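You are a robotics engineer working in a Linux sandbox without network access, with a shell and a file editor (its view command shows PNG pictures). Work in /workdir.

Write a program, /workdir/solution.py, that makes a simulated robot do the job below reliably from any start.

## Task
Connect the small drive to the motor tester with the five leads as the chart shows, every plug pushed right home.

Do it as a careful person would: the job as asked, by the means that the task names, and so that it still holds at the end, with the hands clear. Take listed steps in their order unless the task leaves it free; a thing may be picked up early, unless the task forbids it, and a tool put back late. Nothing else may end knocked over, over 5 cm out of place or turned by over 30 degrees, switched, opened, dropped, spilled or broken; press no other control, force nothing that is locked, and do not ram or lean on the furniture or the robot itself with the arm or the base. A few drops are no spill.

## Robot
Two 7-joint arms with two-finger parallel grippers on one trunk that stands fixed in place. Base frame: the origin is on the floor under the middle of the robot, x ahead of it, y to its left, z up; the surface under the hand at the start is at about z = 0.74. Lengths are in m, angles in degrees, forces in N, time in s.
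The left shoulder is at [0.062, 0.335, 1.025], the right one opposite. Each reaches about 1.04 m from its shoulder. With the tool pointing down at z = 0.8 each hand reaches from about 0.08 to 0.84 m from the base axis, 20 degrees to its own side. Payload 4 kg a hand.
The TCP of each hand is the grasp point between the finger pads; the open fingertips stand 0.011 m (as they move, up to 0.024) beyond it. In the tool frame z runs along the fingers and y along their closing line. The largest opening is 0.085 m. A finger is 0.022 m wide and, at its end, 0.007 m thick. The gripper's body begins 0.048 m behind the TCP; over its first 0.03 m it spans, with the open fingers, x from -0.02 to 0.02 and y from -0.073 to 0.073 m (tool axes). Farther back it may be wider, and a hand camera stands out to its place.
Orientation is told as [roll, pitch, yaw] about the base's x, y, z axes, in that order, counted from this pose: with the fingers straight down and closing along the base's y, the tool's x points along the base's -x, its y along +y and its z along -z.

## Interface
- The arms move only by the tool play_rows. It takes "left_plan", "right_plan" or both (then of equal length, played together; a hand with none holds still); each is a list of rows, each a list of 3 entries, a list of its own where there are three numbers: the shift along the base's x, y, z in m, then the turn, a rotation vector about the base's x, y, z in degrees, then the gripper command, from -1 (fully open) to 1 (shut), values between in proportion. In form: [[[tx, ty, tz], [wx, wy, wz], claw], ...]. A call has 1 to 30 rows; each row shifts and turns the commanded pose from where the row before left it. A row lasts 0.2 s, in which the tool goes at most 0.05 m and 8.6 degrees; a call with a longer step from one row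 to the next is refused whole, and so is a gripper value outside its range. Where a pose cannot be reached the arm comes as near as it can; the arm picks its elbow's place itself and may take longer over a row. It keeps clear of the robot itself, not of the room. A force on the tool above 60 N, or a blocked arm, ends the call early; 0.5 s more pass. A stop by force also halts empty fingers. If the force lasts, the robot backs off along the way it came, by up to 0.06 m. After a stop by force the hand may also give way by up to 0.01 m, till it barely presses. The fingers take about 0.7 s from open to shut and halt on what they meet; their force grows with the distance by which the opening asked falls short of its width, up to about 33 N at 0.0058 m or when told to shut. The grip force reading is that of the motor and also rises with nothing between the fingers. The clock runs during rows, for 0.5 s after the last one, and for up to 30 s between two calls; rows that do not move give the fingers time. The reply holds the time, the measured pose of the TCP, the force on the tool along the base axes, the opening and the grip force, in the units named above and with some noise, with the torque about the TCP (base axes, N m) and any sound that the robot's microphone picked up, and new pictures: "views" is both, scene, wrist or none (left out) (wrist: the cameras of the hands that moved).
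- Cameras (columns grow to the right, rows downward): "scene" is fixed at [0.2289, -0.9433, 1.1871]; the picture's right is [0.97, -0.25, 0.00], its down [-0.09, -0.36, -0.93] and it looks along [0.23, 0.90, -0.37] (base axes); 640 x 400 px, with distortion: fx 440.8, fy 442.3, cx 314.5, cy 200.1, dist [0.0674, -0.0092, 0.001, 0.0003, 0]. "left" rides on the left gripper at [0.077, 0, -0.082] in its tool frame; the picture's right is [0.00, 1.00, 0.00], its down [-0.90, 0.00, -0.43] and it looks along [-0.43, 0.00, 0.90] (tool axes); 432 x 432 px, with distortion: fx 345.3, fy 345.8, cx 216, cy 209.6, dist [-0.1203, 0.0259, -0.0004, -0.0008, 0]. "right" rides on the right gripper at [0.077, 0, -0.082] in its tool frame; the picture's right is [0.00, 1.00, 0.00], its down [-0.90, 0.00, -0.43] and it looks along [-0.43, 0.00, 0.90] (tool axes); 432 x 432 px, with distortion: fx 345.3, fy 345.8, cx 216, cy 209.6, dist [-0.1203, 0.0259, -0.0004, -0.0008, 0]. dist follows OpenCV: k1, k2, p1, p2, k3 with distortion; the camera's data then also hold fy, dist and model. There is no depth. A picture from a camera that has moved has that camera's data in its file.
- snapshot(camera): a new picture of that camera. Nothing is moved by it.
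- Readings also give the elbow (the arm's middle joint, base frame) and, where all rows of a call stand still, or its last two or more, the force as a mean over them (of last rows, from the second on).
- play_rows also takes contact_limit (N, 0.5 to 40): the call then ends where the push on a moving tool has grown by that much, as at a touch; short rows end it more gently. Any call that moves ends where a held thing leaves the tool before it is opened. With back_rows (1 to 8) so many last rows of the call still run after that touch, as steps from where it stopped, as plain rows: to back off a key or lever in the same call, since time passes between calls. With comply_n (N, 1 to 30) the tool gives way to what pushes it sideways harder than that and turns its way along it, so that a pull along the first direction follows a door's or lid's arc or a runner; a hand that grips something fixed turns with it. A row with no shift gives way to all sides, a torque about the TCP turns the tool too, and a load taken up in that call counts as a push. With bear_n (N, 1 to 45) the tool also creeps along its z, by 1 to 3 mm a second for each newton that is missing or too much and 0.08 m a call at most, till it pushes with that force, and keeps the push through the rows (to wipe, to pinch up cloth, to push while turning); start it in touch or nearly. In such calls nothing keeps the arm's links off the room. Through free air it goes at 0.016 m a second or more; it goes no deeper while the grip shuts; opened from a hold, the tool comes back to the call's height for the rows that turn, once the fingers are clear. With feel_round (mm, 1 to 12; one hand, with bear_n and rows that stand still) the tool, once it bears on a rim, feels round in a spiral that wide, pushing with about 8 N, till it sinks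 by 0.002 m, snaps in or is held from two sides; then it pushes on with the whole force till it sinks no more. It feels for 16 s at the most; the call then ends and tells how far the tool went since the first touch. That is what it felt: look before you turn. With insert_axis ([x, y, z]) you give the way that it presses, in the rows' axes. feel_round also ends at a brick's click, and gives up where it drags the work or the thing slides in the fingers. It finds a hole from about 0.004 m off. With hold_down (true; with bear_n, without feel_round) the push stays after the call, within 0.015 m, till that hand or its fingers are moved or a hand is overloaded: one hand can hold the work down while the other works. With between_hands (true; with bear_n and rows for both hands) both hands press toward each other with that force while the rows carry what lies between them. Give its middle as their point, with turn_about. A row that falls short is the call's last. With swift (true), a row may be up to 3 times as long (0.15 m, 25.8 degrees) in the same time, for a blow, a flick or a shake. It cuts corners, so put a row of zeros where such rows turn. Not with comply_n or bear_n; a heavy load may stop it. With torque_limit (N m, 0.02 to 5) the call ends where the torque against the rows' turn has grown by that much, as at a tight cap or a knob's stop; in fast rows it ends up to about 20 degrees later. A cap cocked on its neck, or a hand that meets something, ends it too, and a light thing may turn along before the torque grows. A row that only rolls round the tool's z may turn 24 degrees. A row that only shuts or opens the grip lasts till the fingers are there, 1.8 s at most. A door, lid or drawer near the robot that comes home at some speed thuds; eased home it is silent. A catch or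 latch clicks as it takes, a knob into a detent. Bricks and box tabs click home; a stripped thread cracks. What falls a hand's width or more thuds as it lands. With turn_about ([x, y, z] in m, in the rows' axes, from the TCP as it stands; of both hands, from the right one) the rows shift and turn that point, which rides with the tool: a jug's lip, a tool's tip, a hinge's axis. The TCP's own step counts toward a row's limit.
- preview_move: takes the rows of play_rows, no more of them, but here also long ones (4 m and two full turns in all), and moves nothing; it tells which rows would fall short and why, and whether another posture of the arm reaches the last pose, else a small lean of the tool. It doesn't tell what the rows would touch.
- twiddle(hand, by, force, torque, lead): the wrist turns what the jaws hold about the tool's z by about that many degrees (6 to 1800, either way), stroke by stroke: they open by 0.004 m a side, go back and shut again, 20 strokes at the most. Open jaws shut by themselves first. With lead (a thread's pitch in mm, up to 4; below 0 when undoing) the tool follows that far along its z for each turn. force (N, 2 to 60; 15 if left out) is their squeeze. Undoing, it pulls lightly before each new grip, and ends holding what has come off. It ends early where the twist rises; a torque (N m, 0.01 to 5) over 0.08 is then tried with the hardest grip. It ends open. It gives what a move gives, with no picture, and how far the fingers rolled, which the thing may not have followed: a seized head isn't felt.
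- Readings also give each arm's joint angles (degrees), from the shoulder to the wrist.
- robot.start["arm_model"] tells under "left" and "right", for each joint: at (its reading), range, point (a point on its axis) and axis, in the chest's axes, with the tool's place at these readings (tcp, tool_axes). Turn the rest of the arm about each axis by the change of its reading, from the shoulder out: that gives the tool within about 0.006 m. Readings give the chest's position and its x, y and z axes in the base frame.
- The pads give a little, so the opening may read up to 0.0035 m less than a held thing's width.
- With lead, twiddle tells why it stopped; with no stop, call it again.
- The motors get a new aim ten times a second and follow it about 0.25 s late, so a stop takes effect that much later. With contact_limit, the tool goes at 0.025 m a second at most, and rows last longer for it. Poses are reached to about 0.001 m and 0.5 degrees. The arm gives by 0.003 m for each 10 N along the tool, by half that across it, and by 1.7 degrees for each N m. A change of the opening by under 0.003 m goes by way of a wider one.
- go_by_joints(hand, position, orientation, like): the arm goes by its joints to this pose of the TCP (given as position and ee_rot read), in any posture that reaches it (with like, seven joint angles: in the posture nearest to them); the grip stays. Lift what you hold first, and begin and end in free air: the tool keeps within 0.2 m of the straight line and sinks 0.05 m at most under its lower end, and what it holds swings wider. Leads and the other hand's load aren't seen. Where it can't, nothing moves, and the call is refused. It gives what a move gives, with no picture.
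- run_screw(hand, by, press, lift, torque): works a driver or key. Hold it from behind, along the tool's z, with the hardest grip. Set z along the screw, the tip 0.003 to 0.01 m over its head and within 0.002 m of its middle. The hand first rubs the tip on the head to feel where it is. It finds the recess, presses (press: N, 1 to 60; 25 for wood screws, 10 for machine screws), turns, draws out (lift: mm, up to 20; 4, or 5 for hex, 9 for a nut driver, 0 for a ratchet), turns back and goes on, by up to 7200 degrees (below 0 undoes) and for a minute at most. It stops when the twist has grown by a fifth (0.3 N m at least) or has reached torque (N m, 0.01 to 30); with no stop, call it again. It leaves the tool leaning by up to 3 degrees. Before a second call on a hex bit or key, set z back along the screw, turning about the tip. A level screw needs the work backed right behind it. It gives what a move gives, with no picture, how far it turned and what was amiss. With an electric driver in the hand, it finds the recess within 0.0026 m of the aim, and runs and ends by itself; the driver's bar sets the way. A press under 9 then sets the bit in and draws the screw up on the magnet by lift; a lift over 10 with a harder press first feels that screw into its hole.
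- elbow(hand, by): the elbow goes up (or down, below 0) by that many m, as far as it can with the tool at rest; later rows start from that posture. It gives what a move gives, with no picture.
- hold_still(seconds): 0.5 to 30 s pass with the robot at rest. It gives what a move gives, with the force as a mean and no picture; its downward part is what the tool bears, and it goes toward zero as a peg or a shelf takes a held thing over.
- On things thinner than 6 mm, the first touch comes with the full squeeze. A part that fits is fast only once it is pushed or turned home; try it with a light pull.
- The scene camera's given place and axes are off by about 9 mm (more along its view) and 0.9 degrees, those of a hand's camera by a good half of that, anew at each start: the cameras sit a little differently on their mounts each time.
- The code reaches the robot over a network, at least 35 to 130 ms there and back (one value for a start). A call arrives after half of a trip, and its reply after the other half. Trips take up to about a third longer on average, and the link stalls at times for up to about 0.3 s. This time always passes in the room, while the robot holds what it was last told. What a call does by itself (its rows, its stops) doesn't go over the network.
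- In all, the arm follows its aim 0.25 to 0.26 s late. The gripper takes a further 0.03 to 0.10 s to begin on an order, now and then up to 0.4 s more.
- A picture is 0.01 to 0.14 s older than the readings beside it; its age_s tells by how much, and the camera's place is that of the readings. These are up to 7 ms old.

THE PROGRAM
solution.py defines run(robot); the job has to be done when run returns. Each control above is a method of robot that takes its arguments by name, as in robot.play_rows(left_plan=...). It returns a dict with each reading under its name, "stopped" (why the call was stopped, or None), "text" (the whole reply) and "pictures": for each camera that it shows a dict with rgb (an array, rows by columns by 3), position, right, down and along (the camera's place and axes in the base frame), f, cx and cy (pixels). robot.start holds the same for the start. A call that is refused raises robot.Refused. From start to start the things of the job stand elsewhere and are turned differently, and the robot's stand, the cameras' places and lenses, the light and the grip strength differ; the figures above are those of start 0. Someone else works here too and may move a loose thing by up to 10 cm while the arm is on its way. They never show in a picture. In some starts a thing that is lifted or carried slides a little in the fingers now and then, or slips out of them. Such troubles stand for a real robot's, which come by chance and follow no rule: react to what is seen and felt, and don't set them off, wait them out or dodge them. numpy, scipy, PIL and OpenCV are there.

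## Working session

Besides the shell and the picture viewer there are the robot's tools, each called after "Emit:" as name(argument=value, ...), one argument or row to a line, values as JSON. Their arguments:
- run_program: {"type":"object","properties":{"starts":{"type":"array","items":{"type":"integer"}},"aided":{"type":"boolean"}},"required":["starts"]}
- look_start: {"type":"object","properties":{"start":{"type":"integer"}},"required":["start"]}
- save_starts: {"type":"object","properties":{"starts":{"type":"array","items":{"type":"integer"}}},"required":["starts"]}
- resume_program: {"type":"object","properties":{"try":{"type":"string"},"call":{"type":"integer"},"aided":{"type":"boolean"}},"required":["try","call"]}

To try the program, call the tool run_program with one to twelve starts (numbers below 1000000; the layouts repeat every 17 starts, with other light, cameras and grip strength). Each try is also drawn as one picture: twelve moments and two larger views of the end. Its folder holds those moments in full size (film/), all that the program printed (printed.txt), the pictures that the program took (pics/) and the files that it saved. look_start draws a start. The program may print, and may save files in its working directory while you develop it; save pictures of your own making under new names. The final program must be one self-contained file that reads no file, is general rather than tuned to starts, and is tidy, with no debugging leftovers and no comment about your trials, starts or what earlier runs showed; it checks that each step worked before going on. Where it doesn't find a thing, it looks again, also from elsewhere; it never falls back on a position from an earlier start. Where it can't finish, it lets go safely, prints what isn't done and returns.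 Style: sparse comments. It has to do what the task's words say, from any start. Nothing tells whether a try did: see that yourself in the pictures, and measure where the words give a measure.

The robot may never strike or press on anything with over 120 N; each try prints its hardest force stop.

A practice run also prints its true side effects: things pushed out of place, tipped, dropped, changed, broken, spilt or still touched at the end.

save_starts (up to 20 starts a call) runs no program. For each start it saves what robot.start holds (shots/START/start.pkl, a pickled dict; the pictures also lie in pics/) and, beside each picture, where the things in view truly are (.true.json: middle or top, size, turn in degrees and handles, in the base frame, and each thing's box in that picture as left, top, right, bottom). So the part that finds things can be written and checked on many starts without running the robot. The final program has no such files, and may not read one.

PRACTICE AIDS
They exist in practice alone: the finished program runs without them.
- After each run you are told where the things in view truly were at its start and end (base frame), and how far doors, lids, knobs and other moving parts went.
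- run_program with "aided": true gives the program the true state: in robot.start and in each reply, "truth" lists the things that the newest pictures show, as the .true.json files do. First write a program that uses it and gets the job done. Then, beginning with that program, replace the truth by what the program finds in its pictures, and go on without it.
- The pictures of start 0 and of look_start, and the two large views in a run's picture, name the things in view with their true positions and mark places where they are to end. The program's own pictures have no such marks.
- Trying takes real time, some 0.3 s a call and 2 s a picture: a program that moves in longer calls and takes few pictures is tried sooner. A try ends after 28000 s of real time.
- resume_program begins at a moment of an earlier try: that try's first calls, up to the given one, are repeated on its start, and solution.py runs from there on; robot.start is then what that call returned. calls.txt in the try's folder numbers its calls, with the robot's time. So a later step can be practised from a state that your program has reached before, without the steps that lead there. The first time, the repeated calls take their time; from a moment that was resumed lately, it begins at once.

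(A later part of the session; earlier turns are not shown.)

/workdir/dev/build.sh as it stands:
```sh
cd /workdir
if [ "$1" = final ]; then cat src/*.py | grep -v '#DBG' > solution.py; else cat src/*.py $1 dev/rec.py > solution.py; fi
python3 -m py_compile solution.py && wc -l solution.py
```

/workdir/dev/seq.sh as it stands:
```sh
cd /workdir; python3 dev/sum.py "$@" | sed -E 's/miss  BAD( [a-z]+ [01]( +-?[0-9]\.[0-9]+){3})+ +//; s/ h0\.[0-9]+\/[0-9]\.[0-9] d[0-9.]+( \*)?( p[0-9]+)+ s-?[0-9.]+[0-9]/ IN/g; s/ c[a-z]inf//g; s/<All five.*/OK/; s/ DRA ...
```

```bash
cd /workdir; cp -r src src_v9; for r in runs/029*; do sh dev/seq.sh $r; done | grep -v '^$' | cut -c1-1000; grep -h "blocked\|snag" runs/029*/moves.txt | cut -c1-220; grep "contact_limit': 10}" runs/029*/moves.txt | grep -i stop | cut -c1-260
```

```text
== runs/029_start155 | 1 green1~1.2 | 2 yellow0~1.0 | 3 green0~1.0 | 4 green0 h0.79/2.8 d2.2 d13.1 * p4 p6 p9 s-0.3 | 5 green1 IN | 6 yellow1 w0.09/0.00 IN | 7 yellow0 IN | 8 red1 IN | 9 white1 w0.07/0.02 <pick failed 0.0001 -0.0079 0.0228 0.7797> <both False> IN | 10 white0 w0.07/0.00 <pick failed -2.2560e-05 -0.0058 0.0234 0.7776> | 11 red0 IN | 12 blue1 IN | 13 white0~1.4 | 14 white0 w0.06/0.00 h0.79/8.5 | 15 white0 w0.13/0.00 IN | 16 blue0 IN.......... OK | 
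== runs/029_start160 | 1 red1~1.7 | 2 green0~2.6 | 3 yellow0~1.2 | 4 yellow1~1.8 | 5 green1 IN | 6 green0 w0.34/0.00 IN | 7 yellow0 IN | 8 yellow1~1.3 | 9 yellow1 IN | 10 red0 IN | 11 red1 IN | 12 blue1 IN | 13 blue0 IN | 14 white0 <both True> IN IN.......... OK | 
== runs/029_start176 | 1 yellow1~5.4 | 2 red1~1.0 | 3 green0~1.5 | 4 white0~1.2 | 5 green0 IN | 6 red1~2.1 | 7 green1 w0.13/0.03 h0.72/23.1 | 8 green1 IN | 9 white0 <pick failed 1.4747e-05 -0.0016 0.0238 0.775> | 10 red0 IN | 11 red1 IN | 12 white0~4.5 | 13 white0~0.8 | 14 yellow0 IN | 15 white0~0.9 | 16 yellow1 w0.11/0.00 IN | 17 white0 IN | 18 white1 IN | 19 blue0 IN | 20 blue1 IN.......... OK | 
== runs/029_start185 | 4 white0~2.9 | 5 yellow1~1.2 | 6 yellow0~3.4 | 7 green1 IN | 8 green0~2.4 | 9 green0 w0.03/0.00 IN | 10 blue0 IN | 11 blue1 IN | 12 red1 IN | 13 yellow0 w0.12/0.00 IN | 14 yellow1 IN | 15 white0 <both True> IN h0.72/6.1 d1.2 * d11.1 p4 p8 s-0.2 | 16 red0 h0.76/5.3 d6.3 * p-2 p2 p7 s-4.9.......... OK | 
== runs/029_start202 | 1 miss blue 1 BAD white 0 0.6021 0.2171 0.7472 | 4 white0~3.0 | 5 yellow1~1.2 | 6 yellow0~3.7 | 7 green1 IN | 8 green0~3.6 | 9 green0 w0.19/0.00 IN | 10 blue0 IN | 11 blue1 IN | 12 red1 IN | 13 white0~3.8 | 14 white1 IN | 15 white0 w0.11/0.00 IN | 16 yellow0 IN | 17 red0 IN | 18 yellow1 <pick failed -0.0012 0.0005 0.0209 0.7712> <snag [-1.6 -1.5 -1.1] [ 0.5722 -0.3 | 19 yellow1 IN......... cw1.6 p6 p9 s-0.9......... cw0.7 OK | 
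== runs/029_start242 | 1 blue0~1.0 | 2 blue1~1.0 | 3 red0~3.5 | 4 green1 IN | 5 green0 w0.19/0.00 IN | 6 red0 IN | 7 red1~1.3 | 8 red1~0.9 | 9 red1 IN | 10 yellow0 IN | 11 yellow1 IN | 12 white0 <both True> IN IN | 13 blue1 IN | 14 blue0 IN.......... OK | 
== runs/029_start259 | 1 blue0~1.0 | 2 blue1~1.0 | 3 red0~3.4 | 4 green1~0.7 | 5 green1 IN | 6 green0 w0.03/0.00 IN | 7 red0 IN | 8 red1~0.8 | 9 red1 IN | 10 yellow0 IN | 11 yellow1 IN | 12 white0 <both True> h0.86/6.5 d2.9 d8.6 * p6 p9 s0.3 IN | 13 blue0 w0.34/0.00 IN | 14 blue1 h0.81/5.8 d0.6 d14.0 * p4 p9 s-0.5.......... OK | 
== runs/029_start276 | 1 blue0~1.0 | 2 blue1~1.0 | 3 red0~3.3 | 4 green1 h0.68/5.6 d-0.6 d10.0 * p5 p9 s0.1 | 5 green0 w0.18/0.00 h0.68/4.2 d0.5 d13.7 * p4 p8 s-1.2 | 6 blue1 IN | 7 blue0 w0.15/0.00 IN | 8 red0 h0.68/5.9 d1.7 * d17.7 p4 p8 s-0.8 | 9 red1~1.6 | 10 red1 IN | 11 yellow0 IN | 12 yellow1 IN | 13 white0 <both True> IN IN.......... OK | 
== runs/029_start293 | 1 blue0~1.0 | 2 blue1~1.2 | 3 red0~3.4 | 4 green1~0.8 | 5 green1 IN | 6 green0 w0.08/0.00 IN | 7 blue1 h0.71/1.2 d1.8 d13.8 * p3 p8 s-0.6 | 8 blue0 w0.12/0.00 IN | 9 red0 IN | 10 red1~1.1 | 11 red1 h0.74/2.9 d2.9 d15.6 * p2 p4 p10 s-1.8 | 12 yellow0 IN | 13 yellow1 IN | 14 white0 <both True> IN h0.72/0.9 d2.9 d12.5 * p4 p7 s-2.2.......... OK | 
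== runs/029_start310 | 1 blue0~1.0 | 2 blue1~1.0 | 3 red0~3.4 | 4 green1 IN | 5 green0 w0.04/0.00 h0.70/16.8 | 6 green0 h0.70/2.0 d0.1 d11.8 * p0 p5 p7 s1.6 | 7 yellow0 IN | 8 yellow1 IN | 9 red1 IN | 10 red0 <hooked> <ahead 0.0550> IN | 11 white0 <both True> IN IN | 12 blue1 h0.70/2.4 d3.2 * d17.9 p4 p9 s-0.8 | 13 blue0 w0.26/0.00 IN.. cg1.3 p6 p9 s2.7 p5 p10 s2.4................. OK | 
== runs/029_start327 | 1 blue0~1.0 | 2 blue1~1.0 | 3 red0~3.4 | 4 green1 IN | 5 green0 w0.17/0.00 IN | 6 red0 IN | 7 red1~0.7 | 8 red1 IN | 9 yellow0 IN | 10 yellow1 IN | 11 white0 <both True> h0.81/4.9 d2.5 d9.5 * p3 p6 p9 s-2.1 IN | 12 blue1 IN | 13 blue0 IN.......... OK | 
== runs/029_start344 | 1 blue0~1.0 | 2 blue1~1.0 | 3 red0~3.5 | 4 green1 IN | 5 green0 w0.13/0.00 IN | 6 yellow0 IN | 7 yellow1 IN | 8 red0 w0.01/0.00 IN | 9 red1 h0.87/12.2 d6.8 * p4 p8 s-1.5 | 10 white0 <both True> IN IN | 11 blue0 w0.33/0.00 IN | 12 blue1 IN......... cw0.7 OK | 
>>> snag [-1.6 -1.5 -1.1] [ 0.5722 -0.3518  0.8067]
```

```bash
cd /workdir && sh dev/build.sh final && wc -l solution.py && awk 'length>100' solution.py; grep -n "DBG\|print(" solution.py; cp solution.py dev/final_v9.py; python3 -m pyflakes solution.py 2>&1 | head
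```

```text
1358 solution.py
1358 solution.py
1353:        print("All five leads are connected as the chart shows, and every plug is home.")
1356:        print(f"Not finished: {trouble}. Not plugged in: {left or 'none, but not all seen home'}.")
python3.13: No module named pyflakes
```

```bash
cd /workdir && sed -n 1,520p solution.py
```

```text
"""Wire the drive to the motor tester with the five leads, as the chart shows.

Lengths are in m and angles in degrees. A hand's frame has x ahead, y to the
left and z up when its fingers point down; a plug's x runs towards its tip.
"""
import itertools
from collections import Counter, namedtuple
from functools import cache

import cv2
import numpy as np
from scipy.ndimage import median_filter
from scipy.optimize import least_squares
from scipy.spatial.transform import Rotation

UP = np.array([0.0, 0.0, 1.0])
BENCH_Z = 0.74

FINGERTIP = 0.0245
FULL_OPENING = 0.085
WRIST_GIVE = 0.0004
CAMERA = np.array([-0.077, 0.0, 0.082])
CAMERA_TILT = 25.6

SOCKET_PITCH = 0.045
SOCKET_HEIGHT = 0.057
SOCKET_RADIUS = 0.0107

PLUG_RADIUS = 0.0075
PLUG_FACE = 0.017
PLUG_TAIL = 0.029
CABLE = 0.005
LEAD_LENGTH = 0.5
GRIP_BACK = 0.004
TRAVEL_HEIGHT = 0.14
CLEAR_HEIGHT = 0.3
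PATIENCE = 24

# Log ratios red/green and blue/green, against a neutral surface.
HUES = {"red": (1.1, -0.06), "yellow": (0.2, -0.85), "green": (-0.9, -0.4), "blue": (-0.76, 0.5)}
COLOURS = [*HUES, "white"]
BOXES = ["tester", "drive"]


class Stuck(Exception):
    """The job cannot go on."""


def turn(roll=0.0, pitch=0.0, yaw=0.0):
    return Rotation.from_euler("xyz", [roll, pitch, yaw], degrees=True).as_matrix()


def heading(yaw):
    yaw = np.radians(yaw)
    return np.stack([np.cos(yaw), np.sin(yaw), np.zeros_like(yaw)], -1)


def wrap(angle):
    return (angle + 180) % 360 - 180


def norm(vectors):
    return np.linalg.norm(vectors, axis=-1)


def within(points, others, distance):
    offsets = np.reshape(points, (-1, 1, 3)) - np.reshape(others, (-1, 3))
    return np.any(norm(offsets) < distance)


def lattice(xs, ys, zs):
    return np.stack(np.meshgrid(xs, ys, zs, indexing="ij"), -1).squeeze()


def span(half, step):
    count = round(half / step)
    return np.arange(-count, count + 1) * step


def look_up(image, pixels):
    """Bilinear samples of an image at pixels of any shape; 0 outside it."""
    flat = pixels.reshape(-1, 2).astype(np.float32)
    rows = np.pad(flat, ((0, -len(flat) % 1024), (0, 0))).reshape(-1, 1024, 2)
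    values = cv2.remap(image, rows, None, cv2.INTER_LINEAR)
    values = values.reshape(-1, *image.shape[2:])[:len(flat)]
    return values.reshape(pixels.shape[:-1] + image.shape[2:])


class View:
    """A hand camera's picture, corrected for how the camera sits on its mount."""

    def __init__(self, picture, mount, tint=0.0):
        axes = Rotation.from_matrix(np.transpose([picture[k] for k in ("right", "down", "along")]))
        self.picture, self.tint = picture, tint
        self.rgb = np.ascontiguousarray(picture["rgb"])
        self.eye = picture["position"] + axes.apply(mount[:3])
        self.axes = (axes * Rotation.from_rotvec(mount[3:])).as_matrix()

    def grey(self):
        return cv2.cvtColor(self.rgb, cv2.COLOR_RGB2GRAY).astype(np.float32)

    def tones(self):
        """Per pixel: the two log colour ratios and the log brightness."""
        red, green, blue = np.moveaxis(np.log(self.rgb + np.float32(8)), -1, 0)
        return (np.dstack([red - green, blue - green, green]) - self.tint).astype(np.float32)

    def project(self, points):
        lens = self.picture
        k1, k2, p1, p2, k3 = lens["dist"]
        local = (points - self.eye) @ self.axes
        depth = np.maximum(local[..., 2], 1e-3)
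        x, y = np.clip(local[..., 0] / depth, -3, 3), np.clip(local[..., 1] / depth, -3, 3)
        r2 = x * x + y * y
        gain = 1 + r2 * (k1 + r2 * (k2 + r2 * k3))
        u = x * gain + 2 * p1 * x * y + p2 * (r2 + 2 * x * x)
        v = y * gain + 2 * p2 * x * y + p1 * (r2 + 2 * y * y)
        return np.stack([u * lens["f"] + lens["cx"], v * lens["fy"] + lens["cy"]], -1)

    def contains(self, pixels):
        """Whether the pixels lie in the picture and clear of the open fingers."""
        lens = self.picture
        rays = (pixels - [lens["cx"], lens["cy"]]) / lens["f"]
        fingers = (rays[..., 1] > 0.09) & (np.abs(rays[..., 0]) > 0.3 + 0.2 * rays[..., 1])
        return ((pixels > 1) & (pixels < np.array(self.rgb.shape[1::-1]) - 2)).all(-1) & ~fingers


class Arm:
    """One arm. Its poses are (position, pitch, yaw) of the TCP."""

    ELBOW_OUT = np.array([-25, 25, -65, 88, 22, 85, 140])

    def __init__(self, robot, name):
        self.robot, self.name = robot, name
        self.side = 1 if name == "left" else -1
        self.reply = robot.start
        self.yaw = self.read("ee_rot")[2]
        self.opening = FULL_OPENING
        self.mount = np.zeros(6)
        self.tint = 0.0
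        model = robot.start["arm_model"][name]
        _, shoulder, _, elbow, _, wrist, _ = np.array(model["point"])
        self.shoulder = robot.start["chest position"] + shoulder
        self.hand_length = norm(model["tcp"] - wrist)
        upper, fore = norm(elbow - shoulder), norm(wrist - elbow)
        bends = np.radians([model["range"][3][1] - 1, 20])
        self.reach = np.sqrt(upper ** 2 + fore ** 2 + 2 * upper * fore * np.cos(bends))

    def read(self, key):
        return np.array(self.reply[f"{self.name}_{key}"], float)

    @property
    def position(self):
        return self.read("position")

    @property
    def frame(self):
        return turn(*self.read("ee_rot"))

    def reaches(self, position, pitch, yaw):
        wrist = position + self.hand_length * turn(0, pitch, yaw)[:, 2]
        distance = norm(wrist - self.shoulder)
        return (distance > self.reach[0]) & (distance < self.reach[1])

    def wound(self, yaw, position):
        """The same heading, counted the way round that the wrist can turn there."""
        x, y, _ = position - self.shoulder
        middle = np.degrees(np.arctan2(y, x)) + self.side * 155
        return middle + wrap(yaw - middle)

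    def play(self, steps, opening=None, rest=0, look=False, **options):
        if opening is not None:
            self.opening = opening
        claw = 1 - 2 * self.opening / FULL_OPENING
        steps = steps + [(np.zeros(3), np.zeros(3))] * (rest or 2 * look)
        rows = [[shift.tolist(), spin.tolist(), claw] for shift, spin in steps]
        while rows:
            plan, rows = rows[:30], rows[30:]
            if look and not rows:
                options["views"] = "wrist"
            self.reply = self.robot.play_rows(**{f"{self.name}_plan": plan}, **options)
            if self.reply["stopped"] or "out of reach" in self.reply["text"]:
                break
        self.yaw += wrap(self.read("ee_rot")[2] - self.yaw)
        return not rows and not self.reply["stopped"]

    def move(self, *poses, step=0.04, **options):
        """Go through the poses in straight lines; tell whether the last was reached."""
        position, angles = self.position, np.append(self.read("ee_rot")[:2], self.yaw)
        steps = []
        for goal, pitch, yaw in poses:
            change = np.array([0, pitch, yaw]) - angles
            count = int(max(norm(goal - position) / step, np.abs(change).sum() / 8.4)) + 1
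            frames = Rotation.from_euler(
                "xyz", np.linspace(angles, angles + change, count + 1), degrees=True)
            spins = (frames[1:] * frames[:-1].inv()).as_rotvec(degrees=True)
            steps += [((goal - position) / count, spin) for spin in spins]
            position, angles = goal, angles + change
        self.yaw = (self.yaw + angles[2]) / 2
        done = self.play(steps, **options)
        askew = np.abs(wrap(self.read("ee_rot") - angles)).max()
        return done and norm(self.position - position) < 0.008 and askew < 3

    def shift(self, by, step=0.02, **options):
        count = int(norm(by) / step) + 1
        return self.play([(by / count, np.zeros(3))] * count, **options)

    def grip(self, opening, **options):
        self.play([], opening, rest=2, **options)
        return self.read("width")

    def view(self):
        pictures = self.reply.get("pictures") or {}
        if self.name not in pictures:
            pictures = self.robot.snapshot(camera=self.name)["pictures"]
        self.reply = {**self.reply, "pictures": {}}
        return View(pictures[self.name], self.mount, self.tint)

    def look_at(self, target, distance, pitch, yaw, above=0.0):
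        """Take a picture with the target so many degrees from its middle towards the fingers."""
        ray = turn(0, -CAMERA_TILT - above, 0) @ -UP
        position = target - turn(0, pitch, yaw) @ (CAMERA + distance * ray)
        self.move((position, pitch, yaw), opening=FULL_OPENING, rest=4, look=True)
        return self.view()

    def relax(self):
        """Bring the elbow up and out again where the posture has drifted."""
        if np.abs(self.read("joint angles") - self.ELBOW_OUT)[:5].max() < 50:
            return
        try:
            self.reply = self.robot.go_by_joints(
                hand=self.name, position=self.position.tolist(),
                orientation=self.read("ee_rot").tolist(), like=self.ELBOW_OUT.tolist())
        except self.robot.Refused:
            pass


class Panel:
    """A box's front with its row of five sockets; its x points into the box."""

    def __init__(self, centre, yaw):
        self.centre, self.yaw = centre, yaw
        self.frame = turn(yaw=yaw)
        self.sockets = self.at(lattice(0, SOCKET_PITCH * np.arange(2, -3, -1), 0))
        self.glyphs = []

    def at(self, local):
        return self.centre + np.asarray(local) @ self.frame.T

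    def local(self, points):
        return (points - self.centre) @ self.frame


def upright_ring(count):
    return heading(np.arange(count) * 360 / count)[:, [2, 0, 1]]


def disc_contrast(view, centres, frame):
    """How well a dark upright disc on a light ground fits at each centre."""
    grey, contrast = view.grey(), 1.0
    for spoke in upright_ring(8) @ frame.T:
        inner = look_up(grey, view.project(centres + 0.7 * SOCKET_RADIUS * spoke))
        outer = look_up(grey, view.project(centres + 1.3 * SOCKET_RADIUS * spoke))
        contrast = np.minimum(contrast, (outer - inner) / (outer + 10))
    return np.maximum(contrast, 0)


def find_panels(view):
    """Rows of five sockets in a view from above, as (score, panel)."""
    found, step = [], 0.002
    for height in BENCH_Z + SOCKET_HEIGHT + np.array([0, -0.015, 0.015]):
        centres = lattice(np.arange(0.3, 0.9, step), view.eye[1] + span(0.4, step), height)
        contrast = cv2.dilate(disc_contrast(view, centres, np.eye(3)), np.ones((1, 3)))
        for yaw in span(21, 1.5):
            offsets = np.outer(range(-2, 3), heading(yaw + 90)[:2]) * SOCKET_PITCH / step
            discs = [np.roll(contrast, offset, (0, 1)) for offset in offsets.round().astype(int)]
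            score = np.min(discs, 0) + np.mean(discs, 0)
            score[np.min(discs, 0) < 0.1] = 0
            best = np.unravel_index(score.argmax(), score.shape)
            if score[best] > 0.45:
                found.append((score[best], Panel(centres[best], yaw)))
    return found


def measure_socket(view, panel, index):
    """The pixel of a socket's middle, or None where it is not seen whole."""
    window = lattice(0, span(0.02, 0.0005), span(0.02, 0.0005)) @ panel.frame.T
    centres = panel.sockets[index] + window
    contrast = cv2.GaussianBlur(disc_contrast(view, centres, panel.frame), (0, 0), 2)
    if contrast.max() < 0.15:
        return None
    centre = centres.reshape(-1, 3)[contrast.argmax()]
    spokes = upright_ring(48)
    radii = SOCKET_RADIUS + span(0.0025, 0.0001)
    for _ in range(3):
        points = centre + (spokes @ panel.frame.T)[:, None] * radii[:, None]
        profiles = look_up(view.grey(), view.project(points))
        dark, light = np.median(profiles[:, :8]), profiles[:, -5:].mean(1, keepdims=True)
        edge = radii[-1 - (profiles < (dark + light) / 2)[:, ::-1].argmax(1)]
        terms = np.column_stack([spokes[:, 1:], np.ones(len(spokes))])
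        circle = np.linalg.lstsq(terms, edge, rcond=None)[0]
        centre = centre + panel.frame[:, 1:] @ circle[:2]
    if np.std(terms @ circle - edge) > 0.0004 or abs(circle[2] - SOCKET_RADIUS) > 0.001:
        return None
    return view.project(centre)


def adjust(panel, mount, sightings):
    """The panel's pose and the camera's mounting error that best explain the sightings."""
    scale = np.repeat([0.004, 0.008], 3)

    def errors(x):
        sockets = Panel(x[6:9], x[9]).sockets
        misses = [(View(picture, x[:6]).project(sockets[list(seen)]) - list(seen.values())).ravel()
                  for picture, seen in sightings]
        return np.concatenate(misses + [0.2 * x[:6] / scale])

    fit = least_squares(errors, np.r_[mount, panel.centre, panel.yaw], loss="soft_l1",
                        f_scale=0.5, x_scale=np.r_[scale, scale[:3], 1])
    return Panel(fit.x[6:9], fit.x[9]), fit.x[:6], np.std(fit.fun[:-6])


def panel_tint(panel, views):
    """The camera's colour cast, from the bare metal between the sockets."""
    bare = panel.at(lattice(0, SOCKET_PITCH * (np.arange(4) - 1.5), span(0.008, 0.002)))
    return np.median([look_up(view.tones(), view.project(bare)) for view in views], (0, 1, 2))


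def calibrate(arm, panel):
    """Look at a panel from several sides to fix both it and the hand's camera."""
    outlooks = [(0.28, -15, 5, 0), (0.24, -20, 45, 0), (0.24, -36, 0, -8), (0.24, -18, -18, 0),
                (0.24, 5, 20, 10), (0.22, -5, 0, 7), (0.27, -30, 25, 0), (0.26, -10, -10, 5)]
    sightings, views = [], []
    for count, (distance, pitch, yaw, above) in enumerate(outlooks, 1):
        view = arm.look_at(panel.centre, distance, pitch, panel.yaw + arm.side * yaw, above)
        if not sightings:
            near = [item for item in find_panels(view) if within(item[1].centre, panel.centre, 0.1)]
            _, panel = max(near, key=lambda item: item[0], default=(0, panel))
        seen = {i: pixel for i in range(5) if (pixel := measure_socket(view, panel, i)) is not None}
        if len(seen) < 3:
            continue
        sightings.append((view.picture, seen))
        panel, arm.mount, error = adjust(panel, arm.mount, sightings)
        if count >= 6 and len(sightings) >= 5 and error < 0.6:
            views = [View(picture, arm.mount) for picture, _ in sightings]
            arm.tint = panel_tint(panel, views)
            panel.glyphs = panel_glyphs(panel, views)
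            return panel
    raise Stuck(f"the {arm.name} row of sockets could not be measured")


def hue_share(tones, colour, ground=0.0):
    """How far each pixel is on the way from the ground's colour (0) to a lead's (1)."""
    hue, ratios = np.float32(HUES[colour]) - ground, tones[..., :2] - ground
    along, across = ratios @ hue, np.abs(ratios @ np.float32([hue[1], -hue[0]]))
    return np.where(across < 0.5 * along, along / (hue @ hue), 0)


def glyph(patch):
    """A label's lettering at a standard size, and its log aspect ratio."""
    paper = cv2.morphologyEx(cv2.GaussianBlur(patch, (0, 0), 2), cv2.MORPH_CLOSE, np.ones((41, 41)))
    ink = np.maximum(1 - (patch + 1) / (paper + 1), 0)
    ink /= max(ink.max(), 0.1)
    bold = cv2.GaussianBlur(ink, (0, 0), 3.5)
    _, parts = cv2.connectedComponents(np.uint8(bold > 0.3 * bold.max()))
    rim = np.concatenate([parts[:, 0], parts[:, -1]])
    middle = len(patch) // 2
    strong = parts[middle][bold[middle] > 0.6 * bold.max()]
    places = np.argwhere(np.isin(parts, np.setdiff1d(strong, rim)) & (ink > 0.45))[:, ::-1]
    if len(places) < 30:
        return None
    low, high = np.percentile(places, [1, 99], axis=0)
    grid = lattice(span(0.6, 0.04), span(0.6, 0.04), 0)[..., :2]
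    shape = look_up(ink, (low + high) / 2 + grid * (high - low))
    shape = cv2.GaussianBlur(shape, (0, 0), 1.2) - cv2.GaussianBlur(shape, (0, 0), 5)
    return shape.ravel() / np.linalg.norm(shape), np.log(np.divide(*(high - low + 1)))


def likeness(label, glyphs):
    """How well the best of these pictures of a label matches another."""
    return max([label[0] @ shape - 0.5 * abs(label[1] - aspect) for shape, aspect in glyphs] + [0])


def panel_glyphs(panel, views):
    """The label over each socket, from the views that face it best."""
    views = sorted(views, key=lambda v: panel.local(v.eye)[0] / norm(panel.local(v.eye)))[:3]
    window = lattice(0, -span(0.026, 0.0004), 0.026 - span(0.014, 0.0004)).swapaxes(0, 1)
    labels = [socket + window @ panel.frame.T for socket in panel.sockets]
    patches = [[look_up(view.grey(), view.project(label)) for view in views] for label in labels]
    return [list(filter(None, map(glyph, each))) for each in patches]


def chart_bar(view, colour):
    """The left and right end of a colour's bar on the chart, in pixels."""
    share = hue_share(view.tones(), colour)
    for least in (0.45, 0.35, 0.25):
        _, parts, stats, _ = cv2.connectedComponentsWithStats(np.uint8(share > least))
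        for part in 1 + np.argsort(-stats[1:, cv2.CC_STAT_AREA])[:4]:
            places = np.argwhere(parts == part)[:, ::-1]
            if len(places) < 300 or not view.contains(places).all():
                continue
            spread, axes = np.linalg.eigh(np.cov(places.T))
            width, length = np.sqrt(12 * spread)
            if 8 * width < length < 25 * width and len(places) > 0.9 * width * length:
                half = axes[:, 1] * np.sign(axes[0, 1]) * length / 2
                return places.mean(0) + half, places.mean(0) - half
    return None


def read_chart(view, panels):
    """For each panel, the socket that each colour belongs in; None if it is not clear."""
    bars = [chart_bar(view, colour) for colour in HUES]
    if any(bar is None for bar in bars):
        return None
    bars = np.float32(bars)
    corners = bars[[bars[:, 0, 1].argmax(), bars[:, 0, 1].argmin()]].reshape(4, 2)
    to_pixels = cv2.getPerspectiveTransform(np.float32([[0, 0], [1, 0], [0, 1], [1, 1]]), corners)
    rows = cv2.perspectiveTransform(bars, np.linalg.inv(to_pixels))[..., 1].mean(1)
    pitch, wiring = np.median(np.diff(np.sort(rows))), []
    for panel, column in zip(panels, (-0.275, 1.275)):
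        labels = []
        for row in rows:
            window = lattice(column + span(0.2, 0.0025), row + pitch * (span(0.4, 0.011) - 0.07), 0)
            pixels = cv2.perspectiveTransform(window[..., :2].swapaxes(0, 1), to_pixels)
            labels.append(glyph(look_up(view.grey(), pixels)))
        if None in labels:
            return None
        fit = np.array([[likeness(label, glyphs) for glyphs in panel.glyphs] for label in labels])
        orders = sorted(itertools.permutations(range(5)), key=lambda o: -fit[range(4), o[:4]].sum())
        best, second = (fit[range(4), order[:4]] for order in orders[:2])
        if best.min() < 0.5 or best.sum() - second.sum() < 0.15:
            return None
        wiring.append(dict(zip(COLOURS, orders[0])))
    return wiring


class Plug(namedtuple("Plug", "colour centre pitch yaw")):
    """A plug, placed by the middle of its body."""

    SPINE = lattice(np.arange(-0.024, 0.04, 0.012), 0, 0)
    TOP = lattice(span(0.016, 0.001), span(0.005, 0.001), 0)
    NOSE = lattice(PLUG_FACE + np.arange(-2, 17) / 1000, span(0.008, 0.001), 0)
    FLANKS = lattice(span(0.012, 0.001) - GRIP_BACK, np.r_[-19:-8, 9:20] / 1000, 0)
    JAWS = lattice(span(0.015, 0.001) - GRIP_BACK, np.r_[-10:-4, 5:11] / 1000, 0)

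    @property
    def frame(self):
        return turn(0, self.pitch, self.yaw)

    @property
    def pin(self):
        return 0.013 if self.colour == "white" else 0.018

    @property
    def width(self):
        return 0.017 if self.colour == "white" else 0.015

    def at(self, local):
        return self.centre + np.asarray(local) @ self.frame.T

    def local(self, points):
        return (points - self.centre) @ self.frame

    def is_gripped(self, opening):
        return -0.0015 < opening - self.width < 0.0018

    def hems_in(self, other):
        """Whether it lies where a finger has to go to take the other plug."""
        along = np.arange(-PLUG_TAIL, PLUG_FACE + self.pin, 0.002)
        radius = np.where(np.abs(along) < PLUG_FACE, self.width / 2, 0.003)
        x, y, _ = other.local(self.at(lattice(along, 0, 0))).T
        return np.any((np.abs(x + GRIP_BACK) < 0.013) & (np.abs(y) < 0.018 + radius))

    def parts(self):
        """The corners of its pin, body, strain relief and first bit of cable."""
        def turned(*profile_mm):
            return np.vstack([upright_ring(20) * r + [x, 0, 0] for x, r in profile_mm]) / 1000

        def flat(half_mm, *profile_mm):
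            return np.array([[x, y, z] for x, z in profile_mm for y in (-half_mm, half_mm)]) / 1000

        tail = [turned((-29, 3.3), (-17, 4.9)), turned((-40, 3.5), (-29, 3.5))]
        if self.colour == "white":
            return [flat(5.8, (17, 3), (29.6, 3), (17, -3)),
                    flat(8.2, (-16.5, 6.7), (16.6, 6.7), (-16.5, -6.9))] + tail
        return [turned((17, 2.7), (34.2, 2.7), (34.8, 2.2)),
                turned((-17, 6.9), (-16.6, 7.4), (16.7, 7.4), (17.1, 7))] + tail


def outline(plug, view, with_pin=True):
    """Points of a plug on its outline in a view, their outward normals, and which are the pin's."""
    hulls, found = [], []
    for part in plug.parts():
        pixels = np.float32(view.project(plug.at(part)))
        order = cv2.convexHull(pixels, returnPoints=False).ravel()
        hulls.append(np.column_stack([part, pixels])[np.r_[order, order[0]]])
    for index in range(0 if with_pin else 1, 3):
        hull = hulls[index]
        lengths = np.r_[0, norm(np.diff(hull[:, 3:], axis=0)).cumsum()]
        stops = np.linspace(0, lengths[-1], (30, 60, 24)[index], endpoint=False) + 0.5
        for stop, edge in zip(stops, np.searchsorted(lengths, stops).clip(1, len(hull) - 1)):
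            step = (hull[edge] - hull[edge - 1]) / (lengths[edge] - lengths[edge - 1])
            place = hull[edge] + step * (stop - lengths[edge])
            if all(cv2.pointPolygonTest(np.float32(other[:, 3:]), place[3:].tolist(), True) < -0.7
                   for other in hulls[not with_pin:] if other is not hull):
                found.append((place[:3], [step[4], -step[3]], index == 0))
    return [np.array(column) for column in zip(*found)]


def standing_out(view, colour):
    """A mix of the colour channels in which this colour is bright."""
    mixes = {"red": (1, -1, 0), "yellow": (0.7, 0.3, -1), "green": (-0.8, 1.4, -0.6),
             "blue": (-1, 0, 1), "white": (1.6, 0, -0.8)}
    rgb = view.rgb / np.exp([view.tint[0], 0, view.tint[1]])
    return np.float32(np.maximum(rgb @ mixes[colour], 0) / np.percentile(rgb, 70))


def fit_plug(plug, views, spread, with_pin=True):
    """Lay a plug's outline on its edges in the views; also tell the share of it that fits.

    The spread gives how far it may be off along its own axes, in pitch and in yaw.
```

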